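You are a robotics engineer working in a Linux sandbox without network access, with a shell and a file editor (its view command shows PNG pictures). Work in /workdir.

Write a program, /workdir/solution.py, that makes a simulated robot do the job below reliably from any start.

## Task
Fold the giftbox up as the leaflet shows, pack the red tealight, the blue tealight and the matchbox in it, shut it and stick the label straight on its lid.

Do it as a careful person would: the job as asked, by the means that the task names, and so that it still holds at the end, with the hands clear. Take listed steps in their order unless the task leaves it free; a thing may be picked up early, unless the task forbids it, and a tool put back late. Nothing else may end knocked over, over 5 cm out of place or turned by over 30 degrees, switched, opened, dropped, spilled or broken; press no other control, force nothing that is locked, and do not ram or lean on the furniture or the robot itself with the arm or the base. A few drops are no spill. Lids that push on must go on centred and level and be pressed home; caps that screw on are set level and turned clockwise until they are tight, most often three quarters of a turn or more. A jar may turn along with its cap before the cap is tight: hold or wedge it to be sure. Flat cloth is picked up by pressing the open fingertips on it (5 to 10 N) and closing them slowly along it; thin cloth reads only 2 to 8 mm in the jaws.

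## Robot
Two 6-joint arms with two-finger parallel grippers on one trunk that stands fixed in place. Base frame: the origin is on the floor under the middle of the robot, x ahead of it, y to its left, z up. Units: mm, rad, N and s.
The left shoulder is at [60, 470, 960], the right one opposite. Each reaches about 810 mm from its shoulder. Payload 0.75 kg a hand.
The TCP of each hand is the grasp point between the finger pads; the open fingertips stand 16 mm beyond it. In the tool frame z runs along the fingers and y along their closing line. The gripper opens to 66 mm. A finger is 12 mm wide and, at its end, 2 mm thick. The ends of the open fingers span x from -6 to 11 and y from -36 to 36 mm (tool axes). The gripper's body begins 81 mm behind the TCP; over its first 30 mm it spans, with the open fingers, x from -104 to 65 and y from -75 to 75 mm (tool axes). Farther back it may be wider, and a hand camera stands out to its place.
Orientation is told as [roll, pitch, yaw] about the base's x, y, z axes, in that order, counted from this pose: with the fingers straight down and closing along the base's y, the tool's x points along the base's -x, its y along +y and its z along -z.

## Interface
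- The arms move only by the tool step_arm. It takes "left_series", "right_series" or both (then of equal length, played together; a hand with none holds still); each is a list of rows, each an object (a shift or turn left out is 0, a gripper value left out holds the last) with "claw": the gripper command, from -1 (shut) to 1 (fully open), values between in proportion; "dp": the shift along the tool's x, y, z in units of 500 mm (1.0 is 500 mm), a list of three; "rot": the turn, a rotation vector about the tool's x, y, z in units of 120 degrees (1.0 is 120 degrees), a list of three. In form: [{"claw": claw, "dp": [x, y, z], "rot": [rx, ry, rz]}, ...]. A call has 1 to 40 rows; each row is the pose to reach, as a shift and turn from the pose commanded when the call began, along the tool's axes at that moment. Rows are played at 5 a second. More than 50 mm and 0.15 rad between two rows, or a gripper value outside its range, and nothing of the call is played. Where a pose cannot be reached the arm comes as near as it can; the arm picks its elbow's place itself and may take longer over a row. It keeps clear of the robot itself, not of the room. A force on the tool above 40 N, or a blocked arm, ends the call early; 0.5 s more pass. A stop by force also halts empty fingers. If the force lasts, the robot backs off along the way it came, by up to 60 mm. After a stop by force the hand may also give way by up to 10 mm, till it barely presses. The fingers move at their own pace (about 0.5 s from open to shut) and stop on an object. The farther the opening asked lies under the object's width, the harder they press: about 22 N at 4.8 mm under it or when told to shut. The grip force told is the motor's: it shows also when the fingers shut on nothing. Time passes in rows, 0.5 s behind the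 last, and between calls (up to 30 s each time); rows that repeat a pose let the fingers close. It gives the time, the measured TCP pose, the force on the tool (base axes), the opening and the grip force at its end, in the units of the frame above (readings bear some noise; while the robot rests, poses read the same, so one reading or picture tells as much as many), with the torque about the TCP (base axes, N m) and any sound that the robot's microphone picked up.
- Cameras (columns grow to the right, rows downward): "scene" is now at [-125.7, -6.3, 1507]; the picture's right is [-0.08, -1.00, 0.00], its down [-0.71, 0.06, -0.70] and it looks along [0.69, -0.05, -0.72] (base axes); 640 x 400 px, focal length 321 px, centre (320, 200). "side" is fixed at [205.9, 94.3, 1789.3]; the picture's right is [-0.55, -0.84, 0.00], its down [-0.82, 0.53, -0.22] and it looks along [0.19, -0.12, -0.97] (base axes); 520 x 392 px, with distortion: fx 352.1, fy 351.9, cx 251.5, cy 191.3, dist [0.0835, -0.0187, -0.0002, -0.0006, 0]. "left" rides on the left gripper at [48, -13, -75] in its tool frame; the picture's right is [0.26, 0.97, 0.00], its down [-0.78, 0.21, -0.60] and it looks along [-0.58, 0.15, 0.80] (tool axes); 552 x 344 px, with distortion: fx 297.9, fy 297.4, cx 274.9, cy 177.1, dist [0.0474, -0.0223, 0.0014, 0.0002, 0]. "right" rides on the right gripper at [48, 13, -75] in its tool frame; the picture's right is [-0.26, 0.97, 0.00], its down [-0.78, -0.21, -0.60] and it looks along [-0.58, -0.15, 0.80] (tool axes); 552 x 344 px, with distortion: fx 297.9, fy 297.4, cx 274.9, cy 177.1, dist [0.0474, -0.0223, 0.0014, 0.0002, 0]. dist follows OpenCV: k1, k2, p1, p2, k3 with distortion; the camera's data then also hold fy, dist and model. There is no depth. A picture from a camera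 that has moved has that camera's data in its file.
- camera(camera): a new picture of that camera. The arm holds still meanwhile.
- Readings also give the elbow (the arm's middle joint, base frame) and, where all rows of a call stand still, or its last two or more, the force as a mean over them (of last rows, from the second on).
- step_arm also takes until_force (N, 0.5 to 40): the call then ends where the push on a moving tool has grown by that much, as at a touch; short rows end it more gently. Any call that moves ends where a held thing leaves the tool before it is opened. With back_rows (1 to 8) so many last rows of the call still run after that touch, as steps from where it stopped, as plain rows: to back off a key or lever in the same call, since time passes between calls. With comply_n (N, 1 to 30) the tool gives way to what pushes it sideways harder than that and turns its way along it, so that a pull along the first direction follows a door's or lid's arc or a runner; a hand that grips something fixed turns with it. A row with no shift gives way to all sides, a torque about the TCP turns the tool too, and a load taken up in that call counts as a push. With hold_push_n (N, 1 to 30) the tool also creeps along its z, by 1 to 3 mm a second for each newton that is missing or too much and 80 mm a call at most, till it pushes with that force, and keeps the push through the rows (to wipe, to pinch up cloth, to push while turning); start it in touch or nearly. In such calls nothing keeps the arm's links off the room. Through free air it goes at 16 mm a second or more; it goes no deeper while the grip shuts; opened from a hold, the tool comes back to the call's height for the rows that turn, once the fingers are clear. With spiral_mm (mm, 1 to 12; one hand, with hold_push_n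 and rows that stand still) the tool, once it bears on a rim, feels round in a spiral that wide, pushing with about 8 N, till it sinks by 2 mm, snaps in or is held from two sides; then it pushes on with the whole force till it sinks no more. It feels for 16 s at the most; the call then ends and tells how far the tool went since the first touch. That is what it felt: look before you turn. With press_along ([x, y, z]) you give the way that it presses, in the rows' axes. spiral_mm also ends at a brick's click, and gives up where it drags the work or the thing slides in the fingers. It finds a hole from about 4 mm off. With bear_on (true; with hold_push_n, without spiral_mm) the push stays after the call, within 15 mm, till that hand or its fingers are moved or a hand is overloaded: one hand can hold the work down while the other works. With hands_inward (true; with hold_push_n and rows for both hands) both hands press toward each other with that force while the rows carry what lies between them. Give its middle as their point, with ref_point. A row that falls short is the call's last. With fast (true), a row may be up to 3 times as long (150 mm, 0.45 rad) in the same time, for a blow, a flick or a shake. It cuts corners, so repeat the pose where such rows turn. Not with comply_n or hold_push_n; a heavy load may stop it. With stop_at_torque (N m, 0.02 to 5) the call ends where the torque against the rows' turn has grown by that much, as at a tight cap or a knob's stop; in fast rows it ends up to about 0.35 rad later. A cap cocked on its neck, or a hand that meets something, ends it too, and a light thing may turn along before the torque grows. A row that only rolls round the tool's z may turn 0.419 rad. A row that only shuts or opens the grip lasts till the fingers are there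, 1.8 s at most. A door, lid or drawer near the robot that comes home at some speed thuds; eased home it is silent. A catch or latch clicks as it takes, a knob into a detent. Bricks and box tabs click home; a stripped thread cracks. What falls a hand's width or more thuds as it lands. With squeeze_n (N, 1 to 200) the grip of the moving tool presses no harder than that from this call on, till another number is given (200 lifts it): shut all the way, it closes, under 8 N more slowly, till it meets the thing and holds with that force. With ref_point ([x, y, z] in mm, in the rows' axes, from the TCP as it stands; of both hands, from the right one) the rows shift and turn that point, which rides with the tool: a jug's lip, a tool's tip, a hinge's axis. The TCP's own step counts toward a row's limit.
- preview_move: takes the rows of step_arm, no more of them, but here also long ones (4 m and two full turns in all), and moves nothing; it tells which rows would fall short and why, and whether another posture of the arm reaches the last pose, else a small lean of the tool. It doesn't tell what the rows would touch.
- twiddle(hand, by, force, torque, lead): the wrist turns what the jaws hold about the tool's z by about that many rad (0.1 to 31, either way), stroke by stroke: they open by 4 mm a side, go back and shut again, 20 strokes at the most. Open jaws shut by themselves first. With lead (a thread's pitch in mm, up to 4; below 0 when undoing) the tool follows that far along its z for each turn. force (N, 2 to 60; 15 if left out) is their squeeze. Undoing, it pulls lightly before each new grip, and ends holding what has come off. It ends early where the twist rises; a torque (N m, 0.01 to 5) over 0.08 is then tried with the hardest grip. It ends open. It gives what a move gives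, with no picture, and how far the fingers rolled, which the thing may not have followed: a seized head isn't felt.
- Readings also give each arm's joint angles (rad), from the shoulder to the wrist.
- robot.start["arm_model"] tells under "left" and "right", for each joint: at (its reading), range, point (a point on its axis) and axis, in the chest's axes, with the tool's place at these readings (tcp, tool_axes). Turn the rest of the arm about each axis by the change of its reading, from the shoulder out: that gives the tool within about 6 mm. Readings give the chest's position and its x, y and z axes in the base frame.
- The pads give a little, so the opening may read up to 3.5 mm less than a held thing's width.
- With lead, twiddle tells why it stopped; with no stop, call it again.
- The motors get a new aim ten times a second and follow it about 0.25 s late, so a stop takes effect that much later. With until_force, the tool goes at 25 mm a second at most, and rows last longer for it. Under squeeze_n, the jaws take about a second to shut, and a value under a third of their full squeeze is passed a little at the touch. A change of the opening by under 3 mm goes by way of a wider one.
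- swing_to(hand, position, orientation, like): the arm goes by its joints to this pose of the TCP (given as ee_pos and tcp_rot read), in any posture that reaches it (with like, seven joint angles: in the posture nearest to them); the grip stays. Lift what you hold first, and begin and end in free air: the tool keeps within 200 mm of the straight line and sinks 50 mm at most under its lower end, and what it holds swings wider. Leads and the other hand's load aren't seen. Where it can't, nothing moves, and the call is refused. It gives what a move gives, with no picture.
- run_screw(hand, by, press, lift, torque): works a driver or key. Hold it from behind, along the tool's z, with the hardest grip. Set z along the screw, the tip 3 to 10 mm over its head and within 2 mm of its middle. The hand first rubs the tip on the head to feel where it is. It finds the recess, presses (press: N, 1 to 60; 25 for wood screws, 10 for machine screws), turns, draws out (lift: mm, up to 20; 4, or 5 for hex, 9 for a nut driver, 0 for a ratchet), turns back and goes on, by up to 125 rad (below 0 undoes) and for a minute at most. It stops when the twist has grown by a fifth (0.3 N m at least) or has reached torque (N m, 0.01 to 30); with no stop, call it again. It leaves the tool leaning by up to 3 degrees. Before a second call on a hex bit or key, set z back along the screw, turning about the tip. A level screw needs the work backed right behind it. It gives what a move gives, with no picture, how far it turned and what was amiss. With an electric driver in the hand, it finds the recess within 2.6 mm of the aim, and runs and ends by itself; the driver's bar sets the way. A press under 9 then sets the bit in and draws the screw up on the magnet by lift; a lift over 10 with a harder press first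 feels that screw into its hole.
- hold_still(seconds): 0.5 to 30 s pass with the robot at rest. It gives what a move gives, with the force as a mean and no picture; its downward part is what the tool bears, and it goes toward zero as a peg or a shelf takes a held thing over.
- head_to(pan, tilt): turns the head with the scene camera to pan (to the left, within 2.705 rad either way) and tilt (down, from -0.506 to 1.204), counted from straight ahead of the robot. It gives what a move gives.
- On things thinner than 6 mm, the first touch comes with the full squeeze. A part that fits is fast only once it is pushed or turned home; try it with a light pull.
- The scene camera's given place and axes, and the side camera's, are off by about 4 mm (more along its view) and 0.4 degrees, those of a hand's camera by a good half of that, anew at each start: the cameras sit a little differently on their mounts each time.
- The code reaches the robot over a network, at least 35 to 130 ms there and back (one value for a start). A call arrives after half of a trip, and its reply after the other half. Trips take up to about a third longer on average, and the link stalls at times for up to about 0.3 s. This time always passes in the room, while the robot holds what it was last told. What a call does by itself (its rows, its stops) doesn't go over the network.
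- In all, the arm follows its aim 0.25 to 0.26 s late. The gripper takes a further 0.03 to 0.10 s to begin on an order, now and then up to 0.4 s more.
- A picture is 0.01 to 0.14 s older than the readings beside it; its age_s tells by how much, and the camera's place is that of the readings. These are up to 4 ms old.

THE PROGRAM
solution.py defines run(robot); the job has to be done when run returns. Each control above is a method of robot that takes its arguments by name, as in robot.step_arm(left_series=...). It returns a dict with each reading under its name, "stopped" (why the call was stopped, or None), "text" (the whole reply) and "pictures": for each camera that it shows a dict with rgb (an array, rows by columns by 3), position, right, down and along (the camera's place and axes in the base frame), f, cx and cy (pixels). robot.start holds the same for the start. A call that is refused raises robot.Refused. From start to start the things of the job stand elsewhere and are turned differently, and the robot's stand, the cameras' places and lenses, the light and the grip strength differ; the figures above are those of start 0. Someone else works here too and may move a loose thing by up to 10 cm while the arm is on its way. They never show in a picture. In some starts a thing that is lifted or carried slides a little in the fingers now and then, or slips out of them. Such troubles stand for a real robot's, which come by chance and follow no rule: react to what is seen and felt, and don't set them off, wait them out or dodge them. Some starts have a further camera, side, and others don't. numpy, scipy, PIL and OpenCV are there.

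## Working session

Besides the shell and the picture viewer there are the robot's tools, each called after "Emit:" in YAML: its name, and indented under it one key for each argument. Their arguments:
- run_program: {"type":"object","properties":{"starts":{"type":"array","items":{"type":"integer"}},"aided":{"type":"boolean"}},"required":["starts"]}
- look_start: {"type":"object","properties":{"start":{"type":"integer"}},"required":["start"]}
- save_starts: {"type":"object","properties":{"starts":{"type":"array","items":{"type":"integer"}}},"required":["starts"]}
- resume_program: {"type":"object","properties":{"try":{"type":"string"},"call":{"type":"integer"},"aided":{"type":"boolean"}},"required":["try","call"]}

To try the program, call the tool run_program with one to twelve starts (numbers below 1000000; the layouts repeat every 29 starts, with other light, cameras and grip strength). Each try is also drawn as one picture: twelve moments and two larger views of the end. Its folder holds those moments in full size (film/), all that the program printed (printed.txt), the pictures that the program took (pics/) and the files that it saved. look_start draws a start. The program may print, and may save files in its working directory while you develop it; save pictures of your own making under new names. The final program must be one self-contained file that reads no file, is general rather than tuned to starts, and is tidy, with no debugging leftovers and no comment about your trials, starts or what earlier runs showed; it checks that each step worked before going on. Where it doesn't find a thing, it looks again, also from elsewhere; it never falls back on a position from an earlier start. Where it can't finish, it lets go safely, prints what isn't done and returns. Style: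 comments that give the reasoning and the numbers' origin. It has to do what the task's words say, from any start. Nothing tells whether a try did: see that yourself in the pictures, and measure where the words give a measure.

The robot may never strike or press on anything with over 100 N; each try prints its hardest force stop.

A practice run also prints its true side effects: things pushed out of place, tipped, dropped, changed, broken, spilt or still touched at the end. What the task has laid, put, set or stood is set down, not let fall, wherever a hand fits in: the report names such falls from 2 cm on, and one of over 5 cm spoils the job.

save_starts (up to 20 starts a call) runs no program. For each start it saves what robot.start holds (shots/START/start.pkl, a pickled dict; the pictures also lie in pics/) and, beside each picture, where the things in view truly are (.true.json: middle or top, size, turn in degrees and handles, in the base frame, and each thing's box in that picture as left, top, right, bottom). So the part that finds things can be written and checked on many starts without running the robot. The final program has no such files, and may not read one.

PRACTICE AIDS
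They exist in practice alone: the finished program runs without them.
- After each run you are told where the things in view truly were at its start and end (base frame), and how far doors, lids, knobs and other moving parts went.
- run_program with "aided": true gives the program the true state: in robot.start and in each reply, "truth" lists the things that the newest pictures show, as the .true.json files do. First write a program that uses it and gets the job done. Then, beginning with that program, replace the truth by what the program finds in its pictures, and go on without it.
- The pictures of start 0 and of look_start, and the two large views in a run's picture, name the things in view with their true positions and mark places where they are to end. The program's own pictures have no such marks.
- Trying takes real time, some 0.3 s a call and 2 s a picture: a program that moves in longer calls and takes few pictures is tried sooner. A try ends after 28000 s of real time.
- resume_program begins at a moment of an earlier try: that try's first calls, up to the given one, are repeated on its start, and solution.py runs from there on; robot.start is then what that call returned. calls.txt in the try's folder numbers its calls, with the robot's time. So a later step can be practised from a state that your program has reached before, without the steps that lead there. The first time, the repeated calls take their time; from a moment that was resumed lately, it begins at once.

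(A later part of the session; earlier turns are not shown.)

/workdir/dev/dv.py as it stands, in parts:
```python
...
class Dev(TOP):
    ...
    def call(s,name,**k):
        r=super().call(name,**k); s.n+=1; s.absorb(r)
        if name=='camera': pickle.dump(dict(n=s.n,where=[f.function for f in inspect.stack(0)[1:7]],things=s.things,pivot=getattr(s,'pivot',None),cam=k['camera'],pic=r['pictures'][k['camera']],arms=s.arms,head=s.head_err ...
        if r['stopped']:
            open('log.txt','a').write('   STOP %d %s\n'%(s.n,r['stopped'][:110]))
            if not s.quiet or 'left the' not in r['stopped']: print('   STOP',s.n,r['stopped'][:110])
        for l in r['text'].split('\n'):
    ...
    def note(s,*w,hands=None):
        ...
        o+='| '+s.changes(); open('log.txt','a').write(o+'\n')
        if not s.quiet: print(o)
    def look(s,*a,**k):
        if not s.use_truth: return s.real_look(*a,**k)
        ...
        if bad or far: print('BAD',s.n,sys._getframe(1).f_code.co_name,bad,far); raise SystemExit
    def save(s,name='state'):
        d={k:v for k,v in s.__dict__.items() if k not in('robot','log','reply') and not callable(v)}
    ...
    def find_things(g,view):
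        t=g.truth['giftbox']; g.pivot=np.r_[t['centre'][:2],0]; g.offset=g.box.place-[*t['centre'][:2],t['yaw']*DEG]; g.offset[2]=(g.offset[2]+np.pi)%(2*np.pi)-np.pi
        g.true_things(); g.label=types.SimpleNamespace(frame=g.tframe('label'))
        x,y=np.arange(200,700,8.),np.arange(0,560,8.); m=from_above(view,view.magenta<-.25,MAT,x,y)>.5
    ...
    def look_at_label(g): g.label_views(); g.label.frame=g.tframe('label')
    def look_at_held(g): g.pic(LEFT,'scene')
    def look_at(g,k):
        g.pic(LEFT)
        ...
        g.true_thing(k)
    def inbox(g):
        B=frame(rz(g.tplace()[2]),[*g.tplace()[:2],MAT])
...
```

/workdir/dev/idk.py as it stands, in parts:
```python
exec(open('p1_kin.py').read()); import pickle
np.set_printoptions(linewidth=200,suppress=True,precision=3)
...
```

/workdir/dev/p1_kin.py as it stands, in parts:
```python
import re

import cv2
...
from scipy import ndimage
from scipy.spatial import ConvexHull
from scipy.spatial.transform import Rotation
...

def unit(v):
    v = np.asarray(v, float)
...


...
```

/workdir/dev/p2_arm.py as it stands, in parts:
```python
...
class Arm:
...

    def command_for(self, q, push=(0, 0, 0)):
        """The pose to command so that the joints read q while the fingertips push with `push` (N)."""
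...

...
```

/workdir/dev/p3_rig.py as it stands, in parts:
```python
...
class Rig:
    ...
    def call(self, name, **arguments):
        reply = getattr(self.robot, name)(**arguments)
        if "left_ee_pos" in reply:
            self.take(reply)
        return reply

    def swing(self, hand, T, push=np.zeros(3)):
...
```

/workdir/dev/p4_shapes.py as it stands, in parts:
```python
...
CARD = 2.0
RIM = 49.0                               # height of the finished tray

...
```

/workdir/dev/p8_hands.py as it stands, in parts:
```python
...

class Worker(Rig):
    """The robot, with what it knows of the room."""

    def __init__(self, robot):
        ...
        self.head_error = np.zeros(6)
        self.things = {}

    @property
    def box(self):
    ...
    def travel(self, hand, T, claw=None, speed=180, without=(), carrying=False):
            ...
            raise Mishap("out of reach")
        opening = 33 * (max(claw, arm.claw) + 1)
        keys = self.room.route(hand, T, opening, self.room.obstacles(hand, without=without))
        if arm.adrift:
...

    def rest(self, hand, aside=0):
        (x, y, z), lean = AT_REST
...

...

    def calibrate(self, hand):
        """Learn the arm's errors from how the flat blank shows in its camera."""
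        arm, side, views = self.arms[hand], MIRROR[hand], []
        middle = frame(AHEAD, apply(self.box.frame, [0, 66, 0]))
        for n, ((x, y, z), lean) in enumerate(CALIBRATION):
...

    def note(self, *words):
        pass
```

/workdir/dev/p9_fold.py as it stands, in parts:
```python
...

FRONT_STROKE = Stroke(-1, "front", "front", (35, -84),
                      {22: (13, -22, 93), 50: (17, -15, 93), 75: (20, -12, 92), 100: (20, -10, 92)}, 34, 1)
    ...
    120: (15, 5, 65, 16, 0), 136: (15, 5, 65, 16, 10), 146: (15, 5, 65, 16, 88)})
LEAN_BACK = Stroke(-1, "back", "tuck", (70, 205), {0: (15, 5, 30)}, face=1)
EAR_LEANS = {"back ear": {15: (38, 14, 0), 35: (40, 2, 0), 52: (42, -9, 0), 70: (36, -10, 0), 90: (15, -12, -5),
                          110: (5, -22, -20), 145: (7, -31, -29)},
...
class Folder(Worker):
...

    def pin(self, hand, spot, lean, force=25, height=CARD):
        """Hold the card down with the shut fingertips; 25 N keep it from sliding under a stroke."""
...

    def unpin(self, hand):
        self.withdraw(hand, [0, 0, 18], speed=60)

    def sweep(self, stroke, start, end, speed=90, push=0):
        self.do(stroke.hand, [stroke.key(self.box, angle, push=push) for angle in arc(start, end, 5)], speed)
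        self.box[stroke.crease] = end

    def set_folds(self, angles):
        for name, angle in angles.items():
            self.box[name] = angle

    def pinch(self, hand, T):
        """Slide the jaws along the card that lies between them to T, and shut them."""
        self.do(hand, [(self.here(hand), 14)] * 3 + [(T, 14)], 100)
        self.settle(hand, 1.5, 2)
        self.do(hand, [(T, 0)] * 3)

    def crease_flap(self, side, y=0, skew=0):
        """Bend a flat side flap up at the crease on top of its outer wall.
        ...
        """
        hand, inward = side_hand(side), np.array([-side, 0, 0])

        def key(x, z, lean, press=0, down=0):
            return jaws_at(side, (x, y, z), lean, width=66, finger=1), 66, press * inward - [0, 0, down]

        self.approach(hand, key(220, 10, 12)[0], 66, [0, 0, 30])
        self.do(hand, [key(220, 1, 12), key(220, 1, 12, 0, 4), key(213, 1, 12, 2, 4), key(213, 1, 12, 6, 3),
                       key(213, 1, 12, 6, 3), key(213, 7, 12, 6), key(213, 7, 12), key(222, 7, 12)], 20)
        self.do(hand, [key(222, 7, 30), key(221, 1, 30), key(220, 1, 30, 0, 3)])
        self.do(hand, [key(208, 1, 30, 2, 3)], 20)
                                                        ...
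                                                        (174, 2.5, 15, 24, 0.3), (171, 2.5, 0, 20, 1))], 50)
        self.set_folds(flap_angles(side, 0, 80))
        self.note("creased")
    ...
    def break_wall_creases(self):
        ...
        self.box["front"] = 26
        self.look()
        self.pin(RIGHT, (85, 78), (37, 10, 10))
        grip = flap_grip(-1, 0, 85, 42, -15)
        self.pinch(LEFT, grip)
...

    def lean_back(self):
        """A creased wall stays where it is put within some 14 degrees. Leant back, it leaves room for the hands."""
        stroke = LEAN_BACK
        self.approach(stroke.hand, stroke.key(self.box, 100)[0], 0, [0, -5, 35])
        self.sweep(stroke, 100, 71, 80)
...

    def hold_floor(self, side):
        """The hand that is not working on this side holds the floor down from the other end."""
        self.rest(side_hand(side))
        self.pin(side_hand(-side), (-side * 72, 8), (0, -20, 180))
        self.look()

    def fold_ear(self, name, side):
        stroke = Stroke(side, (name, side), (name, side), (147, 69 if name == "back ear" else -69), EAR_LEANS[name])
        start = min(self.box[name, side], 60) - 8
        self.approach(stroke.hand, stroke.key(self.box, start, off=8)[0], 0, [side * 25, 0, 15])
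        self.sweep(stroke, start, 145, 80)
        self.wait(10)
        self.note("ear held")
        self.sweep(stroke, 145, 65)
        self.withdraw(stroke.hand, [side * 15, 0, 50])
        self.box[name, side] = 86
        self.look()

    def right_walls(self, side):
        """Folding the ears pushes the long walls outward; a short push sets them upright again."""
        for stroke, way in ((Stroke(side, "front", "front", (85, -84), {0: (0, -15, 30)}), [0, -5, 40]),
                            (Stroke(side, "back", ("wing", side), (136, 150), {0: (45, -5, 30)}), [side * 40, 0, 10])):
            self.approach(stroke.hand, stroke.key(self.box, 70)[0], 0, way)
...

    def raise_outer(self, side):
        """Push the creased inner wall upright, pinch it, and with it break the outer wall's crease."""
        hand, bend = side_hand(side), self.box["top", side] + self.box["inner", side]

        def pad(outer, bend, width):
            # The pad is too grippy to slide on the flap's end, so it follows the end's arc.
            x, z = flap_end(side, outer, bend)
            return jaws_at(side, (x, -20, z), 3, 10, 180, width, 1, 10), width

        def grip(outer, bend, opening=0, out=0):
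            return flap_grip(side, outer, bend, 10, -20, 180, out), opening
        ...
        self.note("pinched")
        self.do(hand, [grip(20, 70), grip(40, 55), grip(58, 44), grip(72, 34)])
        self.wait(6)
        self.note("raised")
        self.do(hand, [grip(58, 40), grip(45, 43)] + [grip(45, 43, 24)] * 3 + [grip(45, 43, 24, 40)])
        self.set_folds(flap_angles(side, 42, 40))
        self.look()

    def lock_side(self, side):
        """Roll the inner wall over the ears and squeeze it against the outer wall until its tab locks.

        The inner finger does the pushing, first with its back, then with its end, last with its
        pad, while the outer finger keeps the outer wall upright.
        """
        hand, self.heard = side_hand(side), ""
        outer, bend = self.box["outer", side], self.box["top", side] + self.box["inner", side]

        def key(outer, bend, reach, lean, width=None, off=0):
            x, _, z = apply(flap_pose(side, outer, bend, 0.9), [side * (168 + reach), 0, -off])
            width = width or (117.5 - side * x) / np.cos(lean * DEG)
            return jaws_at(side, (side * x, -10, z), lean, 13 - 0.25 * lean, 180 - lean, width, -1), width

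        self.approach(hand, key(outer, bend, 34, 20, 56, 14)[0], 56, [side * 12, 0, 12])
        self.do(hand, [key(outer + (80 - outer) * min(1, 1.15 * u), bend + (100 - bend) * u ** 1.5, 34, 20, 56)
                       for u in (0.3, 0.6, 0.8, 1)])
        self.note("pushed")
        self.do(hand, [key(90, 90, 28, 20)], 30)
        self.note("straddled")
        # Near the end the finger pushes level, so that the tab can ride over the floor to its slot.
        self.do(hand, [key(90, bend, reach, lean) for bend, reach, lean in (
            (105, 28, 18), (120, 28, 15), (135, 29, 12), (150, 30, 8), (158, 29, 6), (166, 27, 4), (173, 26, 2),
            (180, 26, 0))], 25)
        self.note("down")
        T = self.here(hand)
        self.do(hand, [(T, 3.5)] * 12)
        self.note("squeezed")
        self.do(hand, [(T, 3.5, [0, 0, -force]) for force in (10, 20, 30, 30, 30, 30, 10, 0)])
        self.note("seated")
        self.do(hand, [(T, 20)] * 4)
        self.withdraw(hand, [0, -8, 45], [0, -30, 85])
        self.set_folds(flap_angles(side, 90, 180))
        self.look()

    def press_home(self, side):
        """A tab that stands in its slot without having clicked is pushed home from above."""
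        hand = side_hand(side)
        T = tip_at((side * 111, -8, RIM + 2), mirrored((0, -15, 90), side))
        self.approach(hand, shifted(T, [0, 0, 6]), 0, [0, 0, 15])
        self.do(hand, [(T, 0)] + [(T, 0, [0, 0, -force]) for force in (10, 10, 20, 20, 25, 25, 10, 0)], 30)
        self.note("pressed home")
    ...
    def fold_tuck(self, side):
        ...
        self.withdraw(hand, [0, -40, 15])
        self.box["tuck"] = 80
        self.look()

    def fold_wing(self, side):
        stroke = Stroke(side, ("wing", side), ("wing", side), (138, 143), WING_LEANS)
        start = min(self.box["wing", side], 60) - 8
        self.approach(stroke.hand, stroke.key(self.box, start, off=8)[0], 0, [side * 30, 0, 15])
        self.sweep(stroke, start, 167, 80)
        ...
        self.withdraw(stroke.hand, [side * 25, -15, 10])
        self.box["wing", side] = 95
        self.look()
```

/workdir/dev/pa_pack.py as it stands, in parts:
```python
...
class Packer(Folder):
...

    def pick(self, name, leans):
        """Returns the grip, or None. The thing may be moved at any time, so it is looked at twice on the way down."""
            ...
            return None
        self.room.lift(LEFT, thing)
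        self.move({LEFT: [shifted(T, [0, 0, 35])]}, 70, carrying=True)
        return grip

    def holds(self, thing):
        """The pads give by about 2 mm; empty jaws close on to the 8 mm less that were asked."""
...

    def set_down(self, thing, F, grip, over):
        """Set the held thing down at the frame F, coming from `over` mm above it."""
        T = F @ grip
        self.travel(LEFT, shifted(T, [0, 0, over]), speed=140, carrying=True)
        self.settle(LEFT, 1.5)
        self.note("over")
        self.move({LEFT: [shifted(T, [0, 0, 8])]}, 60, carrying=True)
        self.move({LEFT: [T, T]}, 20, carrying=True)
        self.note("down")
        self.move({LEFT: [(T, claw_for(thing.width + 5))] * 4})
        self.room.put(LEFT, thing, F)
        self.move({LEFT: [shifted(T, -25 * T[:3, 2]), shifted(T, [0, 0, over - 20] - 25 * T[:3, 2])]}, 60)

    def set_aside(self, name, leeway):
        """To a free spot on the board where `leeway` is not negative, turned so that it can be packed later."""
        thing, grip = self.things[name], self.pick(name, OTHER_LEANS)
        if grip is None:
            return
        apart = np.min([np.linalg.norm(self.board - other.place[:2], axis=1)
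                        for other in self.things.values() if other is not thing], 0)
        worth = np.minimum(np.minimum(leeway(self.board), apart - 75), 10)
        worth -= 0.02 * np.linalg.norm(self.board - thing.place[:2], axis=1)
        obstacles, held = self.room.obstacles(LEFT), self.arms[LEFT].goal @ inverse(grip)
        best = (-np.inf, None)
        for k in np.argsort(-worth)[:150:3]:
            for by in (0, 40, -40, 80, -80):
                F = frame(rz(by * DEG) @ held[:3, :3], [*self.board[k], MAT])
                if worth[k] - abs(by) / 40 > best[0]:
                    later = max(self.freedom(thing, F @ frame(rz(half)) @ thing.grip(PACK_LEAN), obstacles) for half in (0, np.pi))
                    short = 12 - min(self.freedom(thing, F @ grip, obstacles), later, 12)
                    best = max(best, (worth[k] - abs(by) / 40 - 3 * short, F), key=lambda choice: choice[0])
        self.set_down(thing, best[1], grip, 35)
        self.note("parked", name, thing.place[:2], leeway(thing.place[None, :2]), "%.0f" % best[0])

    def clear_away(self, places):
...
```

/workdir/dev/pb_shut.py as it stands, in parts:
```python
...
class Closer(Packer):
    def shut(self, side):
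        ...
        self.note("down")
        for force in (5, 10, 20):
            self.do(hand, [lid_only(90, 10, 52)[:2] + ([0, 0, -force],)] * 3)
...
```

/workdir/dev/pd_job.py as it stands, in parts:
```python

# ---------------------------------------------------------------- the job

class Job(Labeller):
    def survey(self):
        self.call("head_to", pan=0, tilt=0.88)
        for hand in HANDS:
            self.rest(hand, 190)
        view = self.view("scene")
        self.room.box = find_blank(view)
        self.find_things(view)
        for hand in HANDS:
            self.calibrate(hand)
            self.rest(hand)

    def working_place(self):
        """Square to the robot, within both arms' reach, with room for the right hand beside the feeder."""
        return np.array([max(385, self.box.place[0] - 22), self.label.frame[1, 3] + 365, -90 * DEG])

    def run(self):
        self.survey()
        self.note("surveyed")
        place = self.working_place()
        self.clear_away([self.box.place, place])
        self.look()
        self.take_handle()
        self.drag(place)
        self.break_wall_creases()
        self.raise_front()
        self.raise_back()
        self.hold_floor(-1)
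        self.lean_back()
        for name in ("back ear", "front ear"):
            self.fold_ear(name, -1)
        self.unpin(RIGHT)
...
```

View /workdir/start0/pics/000_scene.png

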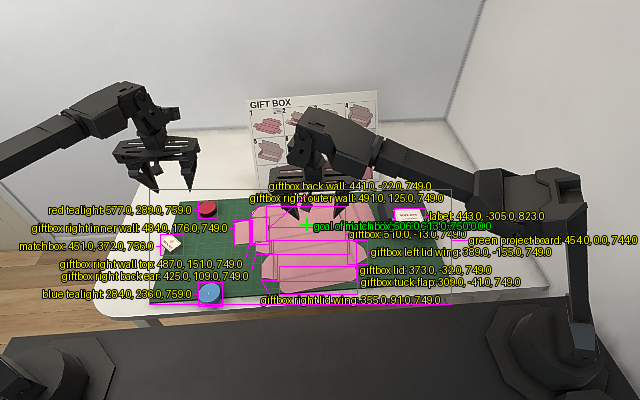

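```bash
cd /workdir/dev; mkdir -p old; cp p*.py dv.py old/; cat > /tmp/e.py <<'EOF'
exec(open('ed.py').read())
E=Ed('p3_rig.py')
E.rep('''        reply = getattr(self.robot, name)(**arguments)
''','''        try:
            reply = getattr(self.robot, name)(**arguments)
        except self.robot.Refused as refusal:
            self.give_up(str(refusal))
''')

E=Ed('p8_hands.py')
E.rep('''class Worker(Rig):''','''# To check the box, a hand looks at its side of it from above and from outside. With the target at
# IN_VIEW (tool axes), most of the box shows beyond or between the open fingers.
IN_VIEW = (-62, 0, 175)
VIEW_LEANS = ((12, -40, 180), (20, -5, 90))
LOW, HIGH = (105, 10, 25), (85, 20, 95)  # targets in box axes: the tray, the upright lid


class Worker(Rig):''')
E.rep('''        self.things = {}
''','''        self.things = {}
        self.pinning = {}                # hand: the pose at which it holds the box down
''')
E.rep('''        opening = 33 * (max(claw, arm.claw) + 1)
''','''        self.unpin(hand)
        opening = 33 * (max(claw, arm.claw) + 1)
''')
E.rep('''    def rest(self, hand, aside=0):''','''    def unpin(self, hand):
        if self.pinning.pop(hand, None) is not None:
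            T = self.arms[hand].goal
            self.move({hand: [T, shifted(T, [0, 0, 18])]}, 60)

    def draw_back(self):
        """After a mishap, a working hand lets go of the card and leaves along its fingers."""
        for hand, arm in self.arms.items():
            if hand not in self.pinning and self.room.gap(hand, arm.goal, 66, self.room.obstacles(hand)) < 20:
                claw = arm.claw if hand in self.room.laden else claw_for(min(66, arm.opening + 14))
                out = shifted(arm.goal, -35 * arm.goal[:3, 2])
                with contextlib.suppress(Mishap):
                    self.move({hand: [(arm.goal, claw)] * 3 + [out, shifted(out, [0, 0, 25])]}, 50)

    def rest(self, hand, aside=0):''')
E.rep('''    def calibrate(self, hand):''','''    def observe(self, side, target):
        """Pictures of one side of the box: the scene camera's, then two by that side's hand."""
        hand, views = side_hand(side), []
        poses = [self.box.frame @ frame(R, np.multiply(target, [side, 1, 1]) - R @ IN_VIEW)
                 for R in (orient(*mirrored(lean, side)) for lean in VIEW_LEANS)]
        for T in poses:
            self.travel(hand, self.eased(hand, T, 25), 1, 230)
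            views.append(self.view(hand))
        return [self.view("scene")] + views

    def look(self, side, target=LOW, doubtful=()):
        locate(self.box, self.observe(side, target), doubtful)

    def calibrate(self, hand):''')
Ed('p1_kin.py').rep('import re\n','import contextlib\nimport re\n')

E=Ed('p9_fold.py')
E.between('    def pin(self','    def sweep(','''    def press(self, hand, T, force):
        """Hold the card down with the shut fingertips, unless they are doing so at this pose already."""
        arm, push = self.arms[hand], np.array([0, 0, -force])
        if hand in self.pinning and np.abs(self.pinning[hand] - self.box.frame @ T).max() < 5:
            if arm.adrift:
                self.swing(hand, self.pinning[hand], push)
            return
        self.approach(hand, shifted(T, [0, 0, 6]), 0, [0, 0, 12])
        self.pinning[hand] = self.box.frame @ T
        self.do(hand, [(T, 0), (T, 0, push)], 30)

    def pin(self, hand, spot, lean, force=25, height=CARD):
        """25 N keep the card from sliding under a stroke."""
        self.press(hand, tip_at((*spot, height + 2), mirrored(lean, MIRROR[hand])), force)

    def bring(self, creases, least, step, side, *arguments):
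        """Repeat a step until the pictures show the creases' angles to add up to `least`."""
        def short():
            return least - sum(self.box[name] for name in creases)

        for _ in range(3):
            if short() <= 0:
                return
            try:
                step(side, *arguments)
            except Mishap as mishap:
                self.note("MISHAP", step.__name__, mishap)
                self.draw_back()
            self.look(side, HIGH if creases[0] in ("lid", "tuck", ("wing", side)) else LOW, creases)
            self.note("RETRY" if short() > 0 else "ok", step.__name__, side, [round(self.box[name]) for name in creases])
        if short() > 0.2 * least:
            raise Unfinished(f"the card does not stay folded at {creases}")

''')
E.rep('''    def crease_flap(self, side, y=0, skew=0):''','''    def shift_blank(self, place):
        """Two fingertips pressed on the flat blank slide it, and turn it by up to 60 degrees."""
        start, by = self.box.place.copy(), np.clip(wrapped(place[2] - self.box.place[2]), -60 * DEG, 60 * DEG)
        here, there = apply(self.box.frame, MIDDLE), apply(Box(place).frame, MIDDLE)
        between = inverse(self.box.frame) @ frame(AHEAD @ rz(-by / 2), here)
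        grips = {hand: between @ tip_at((MIRROR[hand] * 90, 0, CARD + 2), mirrored((20, 0, 0), MIRROR[hand])) for hand in HANDS}
        for hand in HANDS:
            self.press(hand, grips[hand], 12)
        frames = [frame(rz(share * by), here + share * (there - here)) @ frame(p=-here) @ self.box.frame
                  for share in np.linspace(0, 1, 7)[1:]]
        self.move({hand: [(F @ grips[hand], None, self.arms[hand].push) for F in frames] for hand in HANDS}, 70)
        self.box.place[:] = *frames[-1][:2, 3], wrapped(start[2] + by)
        self.note("shifted")

    def hold_blank(self):
        """Once its back wall is creased, the blank would tip over onto its lid if it were not held."""
        self.pin(RIGHT, (42, 18), (20, 0, -40))

    def crease_flap(self, side):''')
E.rep('''        hand, inward = side_hand(side), np.array([-side, 0, 0])

        def key(x, z, lean, press=0, down=0):''','''        hand, inward = side_hand(side), np.array([-side, 0, 0])
        if self.box["back"] < 60:
            y, skew = 0, 0
            self.pin(side_hand(-side), (-side * 20, 0), (25, 0, 0))
        else:
            y, skew = -24, 17            # clear of the upright lid
            self.hold_floor(side)

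        def key(x, z, lean, press=0, down=0):''')
E.between('''        self.set_folds(flap_angles(side, 0, 80))''','    def lean_back(','''        self.wait(6)
        self.note("creased")
        self.withdraw(hand, [side * 10, -8, 30], [side * 20, -15, 60])
        self.set_folds(flap_angles(side, 0, 40))

    def take_flap(self, side, skew, y, spin):
        """Push a creased flap's inner wall upright and pinch it. Returns the grip."""
        def pad(bend):
            # The pad is too grippy to slide on the flap's end, so it follows the end's arc.
            x, z = flap_end(side, 3, bend)
            width = max(24, x - 150)
            return jaws_at(side, (x, y, z), 3, skew, spin, width, 1, 10), width

        hand, grip = side_hand(side), flap_grip(side, 2, 85, skew, y, spin)
        self.approach(hand, shifted(pad(24)[0], [side * 4, 0, 0]), pad(24)[1], [0, 0, 45])
        self.do(hand, [pad(angle) for angle in arc(24, 82)], 50)
        self.note("upright")
        self.pinch(hand, grip)
        self.note("pinched")
        return grip

    def break_wall(self, side, wall):
        """No finger gets under a long wall. So it is held down while the rest is tilted up round it, by a flap."""
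        def tilt(start, end, lift=0):
            self.do(LEFT, [(rolled(angle, PANELS[wall][1][1], grip, lift), 0) for angle in arc(start, end)], 80)

        skew, y, spot, lean, most, seconds, sprung = TILTS[wall]
        self.hold_blank()
        grip = self.take_flap(side, skew, y, 0)
        self.pin(RIGHT, spot, lean)
        tilt(0, most, 2)
        self.wait(seconds)
        self.note("tilted")
        # Pushed back beyond its rest, the crease would lose what it has gained.
        tilt(most, sprung)
        del self.pinning[RIGHT]
        self.withdraw(RIGHT, [8, 0, 15], [90, 0, 90] if wall == "back" else [8, -15, 50])
        tilt(sprung, 0)
        self.box[wall] = abs(sprung) - 2
        self.hold_blank()
        self.do(LEFT, [(grip, 66)] * 3)
        self.withdraw(LEFT, [-10, 0, 0], [-10, 0, 50])
        self.set_folds(flap_angles(side, 0, 50))

    def raise_front(self, side):
        self.hold_blank()
        stroke, start = FRONT_STROKE, np.clip(self.box["front"] - 4, 18, 55)
        self.approach(stroke.hand, shifted(stroke.key(self.box, start)[0], [0, -6, 0]), stroke.opening, [0, 0, 25])
        self.sweep(stroke, start - 1, start, 30)
        self.sweep(stroke, start, 154, 70, push=2.3)
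        self.wait(25)
        self.note("front held")
        self.sweep(stroke, 154, 74)
        self.withdraw(stroke.hand, [0, 0, 40])
        self.box["front"] = 88

    def raise_back(self, side):
        """The lid is the lever. It will swing over the floor, so the blank is held by its right flap."""
        self.pin(LEFT, (-90, 5), (20, 0, 0), 15)
        self.pin(RIGHT, (190, 0), (20, 0, 60), 28)
        stroke, start = BACK_STROKE, np.clip(self.box["back"] - 8, 18, 60)
        self.approach(stroke.hand, stroke.key(self.box, start)[0], 0, [-70, 0, 0])
        self.note("under")
        self.sweep(stroke, start, 157)
        self.wait(25)
        self.note("back held")
        self.sweep(stroke, 157, 78)
        self.withdraw(stroke.hand, [-10, 15, 30])
        self.box["back"] = 91

''')
E.between('    def hold_floor(','    def right_walls(','''    def hold_floor(self, side):
        """The hand that is not working on this side holds the floor down from the other end."""
        if side_hand(side) in self.pinning:
            self.look(side)
        self.pin(side_hand(-side), (-side * 72, 8), (0, -20, 180))

    def fold_ear(self, side, name):
        self.hold_floor(side)
        if name == "back ear" and self.box["back"] > 84:
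            self.lean_back(side)
        stroke = Stroke(side, (name, side), (name, side), (147, 69 if name == "back ear" else -69), EAR_LEANS[name])
        # Raising the walls may have bent the ear outward.
        start = 45 if self.box[name, side] > 65 else -25 if name == "back ear" else -42
        self.approach(stroke.hand, stroke.key(self.box, start, off=6)[0], 0, [side * 25, 0, 15])
        self.sweep(stroke, start, 145, 80)
        self.wait(10)
        self.note("ear held")
        self.sweep(stroke, 145, 65)
        self.withdraw(stroke.hand, [side * 15, 0, 50])
        self.box[name, side] = 88

''')
E.rep('''    def lean_back(self):''','''    def lean_back(self, side):''')
E.rep('''        stroke = LEAN_BACK
''','''        stroke = Stroke(side, "back", "tuck", (70, 205), {0: (15, 5, 30)}, face=1)
''')
E.rep('''LEAN_BACK = Stroke(-1, "back", "tuck", (70, 205), {0: (15, 5, 30)}, face=1)
''','')
E.between('''        self.look()

    def crease_right_flap''','''        self.do(hand, [grip(20, 70)''','''
    def raise_outer(self, side):
        """With the inner wall pinched, break the outer wall's crease."""
        def grip(outer, bend, opening=0, out=0):
            return flap_grip(side, outer, bend, 10, -20, 180, out), opening

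        hand = side_hand(side)
        self.hold_floor(side)
        self.take_flap(side, 10, -20, 180)
''')
E.rep('''        self.set_folds(flap_angles(side, 42, 40))
        self.look()
''','''        self.set_folds(flap_angles(side, 42, 40))
''')
E.rep('''        hand, self.heard = side_hand(side), ""
''','''        self.hold_floor(side)
        self.right_walls(side)
        self.look(side)
        hand, self.heard = side_hand(side), ""
''')
E.rep('''        self.set_folds(flap_angles(side, 90, 180))
        self.look()
''','''        self.set_folds(flap_angles(side, 90, 180))
        for arm in self.arms.values():
            arm.adrift = True            # the robot slackens both arms when the jaws snap home
''')
E.rep('''        hand = side_hand(side)
        T = tip_at((side * 111''','''        hand = side_hand(side)
        self.hold_floor(side)
        T = tip_at((side * 111''')
E.rep('''        self.rest(side_hand(side))
        self.pin(side_hand(-side), (-side * 114, -15), (40, 0, 30), 28, RIM)
        self.look()
''','''        if side_hand(side) in self.pinning:
            self.look(side, HIGH)
        self.pin(side_hand(-side), (-side * 114, -15), (40, 0, 30), 28, RIM)
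''')
E.rep('''        hand = side_hand(side)

        def grip(angle, opening=0):''','''        hand = side_hand(side)
        self.hold_rim(side)

        def grip(angle, opening=0):''')
E.rep('''        self.box["tuck"] = 80
        self.look()
''','''        self.box["tuck"] = 76
''')
E.rep('''    def fold_wing(self, side):
''','''    def fold_wing(self, side):
        self.hold_rim(side)
''')
E.rep('''        start = min(self.box["wing", side], 60) - 8
''','''        start = 45 if self.box["wing", side] > 65 else -10
''')
E.rep('''        self.box["wing", side] = 95
        self.look()
''','''        self.box["wing", side] = 95
''')
E.rep('''FRONT_STROKE =''','''# For each long wall: the skew and Y of the grip on the flap, where and with what lean the wall is held
# down, how far and how long the rest is tilted, and how far the crease then springs back.
TILTS = {"front": (-15, 15, (50, -75), (5, -10, 0), 52, 8, 28),
         "back": (42, -15, (85, 78), (37, 10, 10), -62, 15, -36)}
FRONT_STROKE =''')
Ed('p1_kin.py').rep('''def unit(v):''','''def wrapped(angle):
    return (angle + np.pi) % (2 * np.pi) - np.pi


def unit(v):''')
Ed('p4_shapes.py').rep('''RIM = 49.0 ''','''MIDDLE = (0, 66, 0)                      # of the flat blank
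RIM = 49.0 ''')
Ed('p8_hands.py').rep('[0, 66, 0]','MIDDLE')

E=Ed('pb_shut.py')
E.rep('''        hand = side_hand(side)
''','''        hand = side_hand(side)
        self.hold_rim(side)
''')
E.rep('''        self.look()
        self.do(hand, [both(49''','''        self.glance(hand)
        self.do(hand, [both(49''')
E.between('''        for force in (5, 10, 20):''',None,'''        self.do(hand, [lid_only(90, 10, 52)[:2] + ([0, 0, -force],) for force in (5, 10, 10, 10, 0)])
        self.note("pressed")
        self.withdraw(hand, [0, 0, 50], speed=30)
        self.box["lid"] = self.box["tuck"] = 90
''')
Ed('p8_hands.py').rep('''    def calibrate(self, hand):''','''    def glance(self, *hands):
        """A look from where the hands are."""
        locate(self.box, [self.view(camera) for camera in ("scene",) + hands])

    def calibrate(self, hand):''')
EOF
python3 /tmp/e.py; sed -n '/def lock_side/,/def press_home/p' p9_fold.py | head -30
```

```text
    def lock_side(self, side):
        """Roll the inner wall over the ears and squeeze it against the outer wall until its tab locks.

        The inner finger does the pushing, first with its back, then with its end, last with its
        pad, while the outer finger keeps the outer wall upright.
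        """
        self.hold_floor(side)
        self.right_walls(side)
        self.look(side)
        hand, self.heard = side_hand(side), ""
        outer, bend = self.box["outer", side], self.box["top", side] + self.box["inner", side]

        def key(outer, bend, reach, lean, width=None, off=0):
            x, _, z = apply(flap_pose(side, outer, bend, 0.9), [side * (168 + reach), 0, -off])
            width = width or (117.5 - side * x) / np.cos(lean * DEG)
            return jaws_at(side, (side * x, -10, z), lean, 13 - 0.25 * lean, 180 - lean, width, -1), width

        self.approach(hand, key(outer, bend, 34, 20, 56, 14)[0], 56, [side * 12, 0, 12])
        self.do(hand, [key(outer + (80 - outer) * min(1, 1.15 * u), bend + (100 - bend) * u ** 1.5, 34, 20, 56)
                       for u in (0.3, 0.6, 0.8, 1)])
        self.note("pushed")
        self.do(hand, [key(90, 90, 28, 20)], 30)
        self.note("straddled")
        # Near the end the finger pushes level, so that the tab can ride over the floor to its slot.
        self.do(hand, [key(90, bend, reach, lean) for bend, reach, lean in (
            (105, 28, 18), (120, 28, 15), (135, 29, 12), (150, 30, 8), (158, 29, 6), (166, 27, 4), (173, 26, 2),
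            (180, 26, 0))], 25)
        self.note("down")
        T = self.here(hand)
        self.do(hand, [(T, 3.5)] * 12)
```

```bash
cd /workdir/dev; cat > /tmp/e.py <<'EOF'
exec(open('ed.py').read())
E=Ed('p9_fold.py')
E.between('''        for _ in range(3):
            if short() <= 0:''','''        if short() > 0.2''','''        for _ in range(3):
            self.attempt(step, side, *arguments)
            self.look(side, HIGH if creases[0] in ("lid", "tuck", ("wing", side)) else LOW, creases)
            self.note("RETRY" if short() > 0 else "ok", step.__name__, side, [round(self.box[name]) for name in creases])
            if short() <= 0:
                return
''')
E.between('    def shift_blank(','    def hold_blank(','''    def way_to(self, place, most):
        """The box's frames on a way to a place, turning about the blank's middle by `most` at the most."""
        by = np.clip(wrapped(place[2] - self.box.place[2]), -most, most)
        here, there = apply(self.box.frame, MIDDLE), apply(Box(place).frame, MIDDLE)
        return [frame(rz(share * by), here + share * (there - here)) @ frame(p=-here) @ self.box.frame
                for share in np.linspace(0, 1, 9)]

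    def shift_blank(self, frames):
        """Two fingertips pressed on the flat blank slide it along: they grip better than the mat."""
        halfway = frames[len(frames) // 2]
        square = inverse(halfway) @ frame(AHEAD, apply(halfway, MIDDLE))
        grips = {hand: square @ tip_at((MIRROR[hand] * 90, 0, CARD + 2), mirrored((20, 0, 0), MIRROR[hand])) for hand in HANDS}
        for hand in HANDS:
            self.press(hand, grips[hand], 12)
        self.move({hand: [(F @ grips[hand], None, self.arms[hand].push) for F in frames[1:]] for hand in HANDS}, 70)
        self.box.place[:] = *frames[-1][:2, 3], np.arctan2(frames[-1][1, 0], frames[-1][0, 0])
        self.note("shifted")

''')
E=Ed('p8_hands.py')
E.rep('''    def draw_back(self):
        """After a mishap, a working hand lets go of the card and leaves along its fingers."""
''','''    def attempt(self, step, *arguments):
        try:
            step(*arguments)
        except Mishap as mishap:
            self.note("MISHAP", step.__name__, mishap)
            self.draw_back()

    def draw_back(self):
        """A working hand lets go of the card and leaves along its fingers."""
''')
E.between('''    def calibrate(''','''    def note(''','''    def calibrate(self, hand):
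        """Learn the arm's errors from how the flat blank shows in its camera. Returns whether that worked."""
        arm, side, views = self.arms[hand], MIRROR[hand], []
        middle = frame(AHEAD, apply(self.box.frame, MIDDLE))
        with arm.relearning():
            arm.error[:] = 0
        for n, ((x, y, z), lean) in enumerate(CALIBRATION):
            T = middle @ tip_at((side * x, y, z), mirrored(lean, side))
            self.travel(hand, self.eased(hand, T, 35 if n < 2 else 20), 1)
            views.append(self.view(hand))
            with arm.relearning():
                matches = fit(self.box, views, [(arm.error, 0 * arm.SPREAD, arm.SPREAD)],
                              (70, 50, 35, 25, 15, 8, 4) if n < 2 else (25, 12, 6, 4))
            self.note("cal", hand, n, "%.2f %.2f" % (agreement(self.box, matches[-1:]), agreement(self.box, matches)))
            # The hand goes low from the third pose on, which is safe only if the pictures agree so far.
            if n and agreement(self.box, matches) < 0.6:
                return False
        return True

''')
Ed('p2_arm.py').rep('''    def command_for(''','''    @contextlib.contextmanager
    def relearning(self):
        """While `error` changes, the goal stays with the joints."""
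        reading = self.reading_for(self.goal)
        yield
        self.goal = self.pose_at(reading)

    def command_for(''')

E=Ed('pa_pack.py')
E.between('    def pick(','    def holds(','''    def pick(self, thing, leans):
        """Returns the grip. The thing may be moved at any time, so it is looked at twice on the way down."""
        free, yaw, lean = self.best_grip(thing, leans)
        grip, F = thing.grip(lean), frame(rz(yaw), thing.place[:3])
        for height, leeway in ((65, 25), (thing.height + 8, 3)):
            self.travel(LEFT, shifted(F @ grip, [0, 0, height]), claw_for(thing.opening), without=[thing.name] * (height < 65))
            if not self.look_at(thing) or np.linalg.norm(thing.place[:2] - F[:2, 3]) > leeway:
                raise Mishap(f"the {thing.name} has moved")
            F = frame(rz(max(thing.jaw_yaws(), key=lambda other: np.cos(other - yaw))), thing.place[:3])
        T = F @ grip
        self.move({LEFT: [shifted(T, [0, 0, thing.height])]}, 50, free=True)
        self.settle(LEFT, 1.5)
        self.move({LEFT: [T]}, 50)
        self.move({LEFT: [(T, claw_for(thing.width - 8))] * 6})
        self.note("gripped", thing.name, "free %.0f" % free)
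        if not self.holds(thing):
            raise Mishap(f"the {thing.name} is not between the pads")
        self.room.lift(LEFT, thing)
        self.move({LEFT: [shifted(T, [0, 0, 25])]}, 70, carrying=True)
        return grip

''')
E.between('    def set_down(','    def set_aside(','''    def set_down(self, thing, F, grip, over):
        """Set the held thing down at the frame F, coming from `over` mm above it."""
        self.travel(LEFT, shifted(F @ grip, [0, 0, over]), speed=140, carrying=True)
        T = F @ self.look_at_load(thing, grip)
        self.move({LEFT: [shifted(T, [0, 0, over])]}, 60, free=True, carrying=True)
        self.settle(LEFT, 1.5)
        self.note("over")
        self.move({LEFT: [shifted(T, [0, 0, 8])]}, 60, carrying=True)
        self.move({LEFT: [T, T]}, 20, carrying=True)
        self.note("down")
        self.move({LEFT: [(T, claw_for(thing.width + 5))] * 4})
        self.room.put(LEFT, thing, F)
        self.move({LEFT: [shifted(T, -25 * T[:3, 2]), shifted(T, [0, 0, over - 20] - 25 * T[:3, 2])]}, 60)

    def handle(self, thing, done, step, *arguments):
        """Repeat a step until the thing is seen where it should be. It may slip, or be moved meanwhile."""
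        for _ in range(6):
            if done():
                return
            self.attempt(step, thing, *arguments)
            if LEFT in self.room.laden and self.holds(thing):
                self.attempt(self.set_down, thing, self.taken_from, self.grip, 25)
            self.room.laden.discard(LEFT)
            self.find(thing)
        if not done():
            raise Unfinished(f"the {thing.name} could not be moved")

    def find(self, thing):
        self.travel(LEFT, self.eased(LEFT, frame(AHEAD, thing.place[:3]) @ shifted(thing.grip(PACK_LEAN), [0, 0, 90]), 15), 1)
        if not self.look_at(thing):
            self.rest(LEFT, 190)
            self.find_things(self.view("scene"))

''')
E.rep('''        self.room.lift(LEFT, thing)
''','''        self.room.lift(LEFT, thing)
        self.taken_from, self.grip = F, grip
''')
E.between('    def set_aside(','        apart =','''    def set_aside(self, thing, leeway):
        """To a free spot on the board where `leeway` is not negative, turned so that it can be packed later."""
        grip = self.pick(thing, OTHER_LEANS)
''')
E.between('''        self.note("parked"''',None,'''        self.note("parked", thing.name, thing.place[:2], leeway(thing.place[None, :2]), "%.0f" % best[0])

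    def clear_away(self, frames, place):
        """Things are set aside that lie on the blank's way, or where the left hand will work beside it."""
        swept = np.vstack([apply(F, points[::9]) for F in frames for points in PANEL_POINTS.values()])

        def leeway(points):
            x, y = ((points - place[:2]) @ rz(place[2])[:2, :2]).T
            # How far the hand reaches beside the lid and beside the left flap, plus a thing's radius.
            beside = np.minimum(-235 - x, np.maximum(-280 - x, np.abs(y) - 90))
            return np.minimum(beside, cKDTree(swept[:, :2]).query(points)[0] - 36)

        for thing in self.things.values():
            self.handle(thing, lambda: leeway(thing.place[None, :2])[0] > -5, self.set_aside, leeway)

    def packed(self, thing):
        x, y, z = apply(inverse(self.box.frame), thing.place[:3])
        return abs(x) < 100 and abs(y) < 40 and z < 20

    def pack(self, thing):
        if self.best_grip(thing, [PACK_LEAN])[0] < 3:
            self.set_aside(thing, lambda points: points[:, 1] - self.box.place[1] - 190)
        self.glance(RIGHT)
        grip = self.pick(thing, [PACK_LEAN])
        self.set_down(thing, self.box.frame @ frame(p=(SLOTS[thing.name], 2, CARD)), grip, RIM + 12)
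''')
Ed('p1_kin.py').rep('import ConvexHull','import ConvexHull, cKDTree')
open('pd_job.py','w').write('''

# ---------------------------------------------------------------- the job

class Job(Labeller):
    def find_box(self):
        """With both hands out of the scene camera's way."""
        for hand in HANDS:
            self.rest(hand, 190)
        for pan, tilt in ((0, 0.88), (0.25, 0.8), (-0.25, 0.95)):
            self.call("head_to", pan=pan, tilt=tilt)
            view = self.view("scene")
            self.room.box = find_blank(view)
            if self.box is not None:
                return self.find_things(view)
        raise Unfinished("the flat giftbox is nowhere to be seen")

    def survey(self):
        """The blank is the measure for both arms, so it must not have been moved meanwhile."""
        self.find_box()
        for hand in HANDS:
            for _ in range(4):
                before = self.box.frame
                fits = self.calibrate(hand)
                self.find_box()
                if fits and np.abs(apply(self.box.frame - before, [[-150, 0, 0], [150, 0, 0]])).max() < 4:
                    break
                self.note("RETRY cal", hand, fits)
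            else:
                raise Unfinished("the hands' cameras do not agree with the scene camera")

    def lay_out(self):
        """Square to the robot, within both arms' reach, with room for the right hand beside the feeder."""
        x = np.clip(apply(self.box.frame, MIDDLE)[0] - 88, 385, 415)
        place = np.array([x, self.label.frame[1, 3] + 365, -90 * DEG])
        for _ in range(8):
            frames = self.way_to(place, 60 * DEG)
            self.clear_away(frames + self.way_to(place, np.pi), place)
            if np.linalg.norm(self.box.place[:2] - place[:2]) < 12 and abs(wrapped(self.box.place[2] - place[2])) < 3 * DEG:
                return self.look(-1)
            self.attempt(self.shift_blank, frames)
            self.find_box()
            self.note("laid out", self.box.place - place, wrapped(self.box.place[2] - place[2]) / DEG)
        raise Unfinished("the blank could not be laid out")

    def raise_walls(self):
        self.bring([("top", -1), ("inner", -1)], 25, self.crease_flap, -1)
        self.bring(["front"], 19, self.break_wall, -1, "front")
        self.bring(["back"], 23, self.break_wall, -1, "back")
        self.bring(["front"], 80, self.raise_front, -1)
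        self.bring(["back"], 80, self.raise_back, -1)

    def fold_ears(self):
        for side in (-1, 1):
            for name in ("back ear", "front ear"):
                self.bring([(name, side)], 78, self.fold_ear, side, name)

    def fold_sides(self):
        self.bring([("top", 1), ("inner", 1)], 25, self.crease_flap, 1)
        for side in (1, -1):
            creases = [("outer", side), ("top", side), ("inner", side)]
            self.bring(creases[:1], 28, self.raise_outer, side)
            self.bring(creases, 250, self.lock_side, side)
            if "click" not in self.heard:
                self.bring(creases, 250, self.press_home, side)

    def pack_things(self):
        self.look(1)
        for name in SLOTS:
            thing = self.things[name]
            self.handle(thing, lambda: self.packed(thing), self.pack)

    def shut_box(self):
        side = -1 if self.box.place[1] > 0 else 1
        self.look(side, HIGH)
        self.bring([("wing", -side)], 78, self.fold_wing, -side)
        self.bring(["tuck"], 58, self.fold_tuck, side)
        self.bring([("wing", side)], 78, self.fold_wing, side)
        self.bring(["lid"], 84, self.shut, side)

    def label_box(self):
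        self.look(1)
        self.look(-1)
        self.peel()
        self.stick()
        for hand in HANDS:
            self.rest(hand)

    def run(self):
        for part in (self.survey, self.lay_out, self.raise_walls, self.fold_ears, self.fold_sides, self.pack_things,
                     self.shut_box, self.label_box):
            part()
''')
E=Ed('dv.py')
E.between('    def look(s','    def save(','''    def sync(s,n0):
        F=s.tfolds(s.n-n0); d=s.tplace()-s.box.place; far=np.abs(d)[:2].max()>8
        if far: s.note('FAR')
        s.box.place[:]=s.tplace(); s.set_folds(F); s.save()
    def look(s,side,target=LOW,doubtful=()):
        s.looking=dict(side=side,target=target,doubtful=doubtful,first=s.n)
        if not s.use_truth: return super().look(side,target,doubtful)
        n0=s.n; s.observe(side,target); s.note('look:',hands=[]); s.sync(n0)
    def glance(s,*hands):
        s.looking=dict(side=0,target=None,doubtful=(),first=s.n)
        if not s.use_truth: return super().glance(*hands)
        n0=s.n; s.pic('scene',*hands); s.note('glance:',hands=[]); s.sync(n0)
''')
E.rep("dict(n=s.n,where=","dict(n=s.n,looking=getattr(s,'looking',None),laden=set(s.room.laden),where=")
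E.rep("        if not s.quiet: print(o)\n    def sync","        if not s.quiet or (w[0].split()[0] in('RETRY','MISHAP','FAR','SLID')): print(o[:230])\n    def sync")
E.rep("print('   STOP',s.n,r['stopped'][:110])","s.quiet or print('   STOP',s.n,r['stopped'][:110])")
E.between("    def look_at(g,k):","    def inbox(",'''    def look_at(g,t):
        g.pic(LEFT); k=t.name
        if g.truth[k]['n']<g.n: return False
        g.true_thing(k); return True
    def look_at_load(g,t,grip):
        g.pic(LEFT); want=g.arms[LEFT].pose@inverse(grip); d=g.tframe(t.name)[:3,3]-want[:3,3]
        g.note('SLID' if np.abs(d).max()>4 else 'load',t.name,g.arms[LEFT].pose[:3,:3].T@d,'tilt',g.truth[t.name]['tilt'])
        return shifted(grip,-want[:3,:3].T@d) if np.abs(d).max()>4 else grip
''')
E.rep("t=g.truth['giftbox']; g.pivot=np.r_[t['centre'][:2],0];","t=g.truth['giftbox']; g.pivot=np.r_[t['centre'][:2],0]; old=g.offset.copy();")
E.rep("        g.true_things(); g.label","        g.note('offset',g.offset*[1,1,1/DEG]); g.true_things(); g.label")
E.rep('''    def look_at_held(g): g.pic(LEFT,'scene')''','''    def look_at_held(g): g.pic(LEFT,RIGHT,'scene'); g.note('label',g.inlabel())
    def inlabel(g):
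        F=inverse(frame(rz(g.tplace()[2]),[*g.tplace()[:2],MAT]))@g.tframe('label'); return '%s yaw %.1f tilt %s size %s'%(F[:3,3],np.arctan2(F[1,0],F[0,0])/DEG,g.truth['label']['tilt'],g.truth['label']['size'])''')
EOF
python3 /tmp/e.py
cat > dry.py <<'EOF'
exec(open('/workdir/dev/lib.py').read())
SKIP=('move','do','sweep','approach','withdraw','travel','pin','press','unpin','pinch','tilt','<module>','dry','script','rest','<lambda>','play')
class Dry(Dev):
    """kinematic dry run: worst strain and gaps by step"""
    rows=0
    def call(s,name,**k): s.rows+=5*k.get('seconds',0); return s.reply
    def swing(s,h,T,push=None): s.arms[h].goal=T; s.arms[h].adrift=False
    def settle(s,*a,**k): s.rows+=4
    def view(s,c): pass
    def look(s,side,target=LOW,doubtful=()): s.observe(side,target)
    def glance(s,*a): pass
    def note(s,*a,**k):
        if a[0] in('MISHAP','RETRY'): print(a)
    def play(s,paths,*a,**k):
        f=sys._getframe(1); names=[]
        while f: names.append((f.f_code.co_name,f.f_lineno)); f=f.f_back
        step=[n for n in names if n[0] not in SKIP]
        tag='%s:%d'%step[0] if step else 'top'
        trav=any(n[0]=='travel' for n in names); s.rows+=2.5+max(map(len,paths.values()))
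        for h,path in paths.items():
            for T,c,_ in path[::2]+path[-1:]:
                G=gaps(s,h,T,33*(c+1),s.box.angles)
                for n,d in G.items():
                    if n in PANELS and not (trav or s.boxgaps): continue
                    if n=='mat': continue
                    if d<(5 if n=='strain' else 4 if n in PANELS else s.limit):
                        k=(tag,h[0],n); s.worst[k]=min(s.worst.get(k,99),d)
            a=s.arms[h]; a.goal,a.claw,a.push=path[-1]; a.q=a.reading_for(a.goal)
def dry(script,x,y,limit=10,boxgaps=False,feeder=305,yaw=-90):
    class Fake: Refused=KeyError
    f=Fake(); f.start=pickle.load(open('/workdir/shots/4/start.pkl','rb')); g=Dry(f); g.limit=limit; g.boxgaps=boxgaps
    g.room.box=Box((x,y,yaw*DEG))
    for a in g.arms.values(): a.adrift=False
    g.label=types.SimpleNamespace(frame=frame(AHEAD,(x+54,y-feeder-60,823)))
    g.room.solids['feeder']=apply(frame(AHEAD,(x+54,y-feeder-60,MAT)),np.vstack([shell((-60,60),(-7,111),(0,75)),shell((-38,38),(-31,0),(70,77))]))
    for h in HANDS: g.rest(h)
    g.worst={}; t=time.process_time(); script(g)
    print((x,y),'time %.0f cpu %.0f'%(g.rows/5,time.process_time()-t),'; '.join('%s %s %s %.0f'%(*k,d) for k,d in g.worst.items()))
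    return g
EOF
cat > t.py <<'EOF'
exec(open('/workdir/dev/dry.py').read())
def script(g):
    g.heard='click'
    g.raise_walls(); g.fold_ears(); g.fold_sides(); g.look(1); g.shut_box()
for x,y in((385,60),(415,-61),(385,0)): dry(script,x,y)
EOF
python3 t.py
```

```text
(385, 60) time 890 cpu 31 hold_blank:183 r floor 2; break_wall:247 r floor 1; raise_front:265 l deck 3; raise_front:266 l deck 9; raise_back:277 r floor 1; raise_back:279 l floor 1; hold_floor:301 r ('inner', 1) 1; observe:123 r floor 1; fold_ear:310 r feeder 8; observe:123 l floor 1; observe:123 l ('outer', -1) 0; observe:123 l ('top', -1) 0; observe:123 l ('inner', -1) 3; shut:42 l other 8; shut:44 l other 8; shut:46 l other 8
(415, -61) time 890 cpu 29 hold_blank:183 r floor 2; break_wall:247 r floor 1; break_wall:248 l strain 1; raise_back:277 r floor 1; raise_back:279 l floor 1; raise_back:279 l strain -10; raise_back:281 l strain -7; hold_floor:301 r ('inner', 1) 1; lean_back:292 l strain -295; lean_back:293 l strain -205; observe:123 r floor 1; fold_ear:310 r feeder 8; observe:123 l floor 1; observe:123 r ('outer', 1) 0; observe:123 r ('top', 1) 0; observe:123 r ('inner', 1) 3; shut:42 r other 8; shut:44 r other 8; shut:46 r other 8
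(385, 0) time 897 cpu 30 hold_blank:183 r floor 2; break_wall:247 r floor 1; raise_front:265 l deck 3; raise_front:266 l deck 9; raise_back:277 r floor 1; raise_back:279 l floor 1; hold_floor:301 r ('inner', 1) 1; observe:123 r floor 1; fold_ear:310 r feeder 8; observe:123 l floor 1; observe:123 r ('outer', 1) 0; observe:123 r ('top', 1) 0; observe:123 r ('inner', 1) 3; shut:42 r other 8; shut:44 r other 8; shut:46 r other 8
```

```bash
cd /workdir/dev; cat > t2.py <<'EOF'
import json,glob
rows=[]
for s in range(29):
    T={}
    for f in glob.glob('/workdir/shots/%d/pics/*.true.json'%s):
        J=json.load(open(f)); J=J if isinstance(J,list) else J.get('things',J)
        for t in J: T[t['name']]=t
    b=T['giftbox']; l=T.get('label'); B=T['green project board']
    print(s,'box %.0f %.0f %.0f'%(*b['centre'][:2],b['yaw']),'board-box %.0f %.0f yaw %.0f'%(B['centre'][0]-b['centre'][0],B['centre'][1]-b['centre'][1],B['yaw']),'label %.0f %.0f %.0f'%(*l['centre'][:2],l['yaw']),'work %.0f %.0f'%(max(385,b['centre'][0]-22),l['centre'][1]+365),end=' | ' if s%2==0 else '\n')
EOF
python3 t2.py
```

```text
0 box 510 -13 98 board-box -56 13 yaw -90 label 443 -305 -90 work 488 60 | Traceback (most recent call last):
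  File "/workdir/dev/t2.py", line 8, in <module>
    b=T['giftbox']; l=T.get('label'); B=T['green project board']
                                        ~^^^^^^^^^^^^^^^^^^^^^^^
KeyError: 'green project board'
```

```bash
cd /workdir/dev; sed -i "s/B=T\['green project board'\]/B=[t for n,t in T.items() if 'board' in n or 'mat' in n.split()][0]/" t2.py; python3 t2.py
```

```text
0 box 510 -13 98 board-box -56 13 yaw -90 label 443 -305 -90 work 488 60 | Traceback (most recent call last):
  File "/workdir/dev/t2.py", line 8, in <module>
    b=T['giftbox']; l=T.get('label'); B=[t for n,t in T.items() if 'board' in n or 'mat' in n.split()][0]
                                        ~~~~~~~~~~~~~~~~~~~~~~~~~~~~~~~~~~~~~~~~~~~~~~~~~~~~~~~~~~~~~~^^^
IndexError: list index out of range
```

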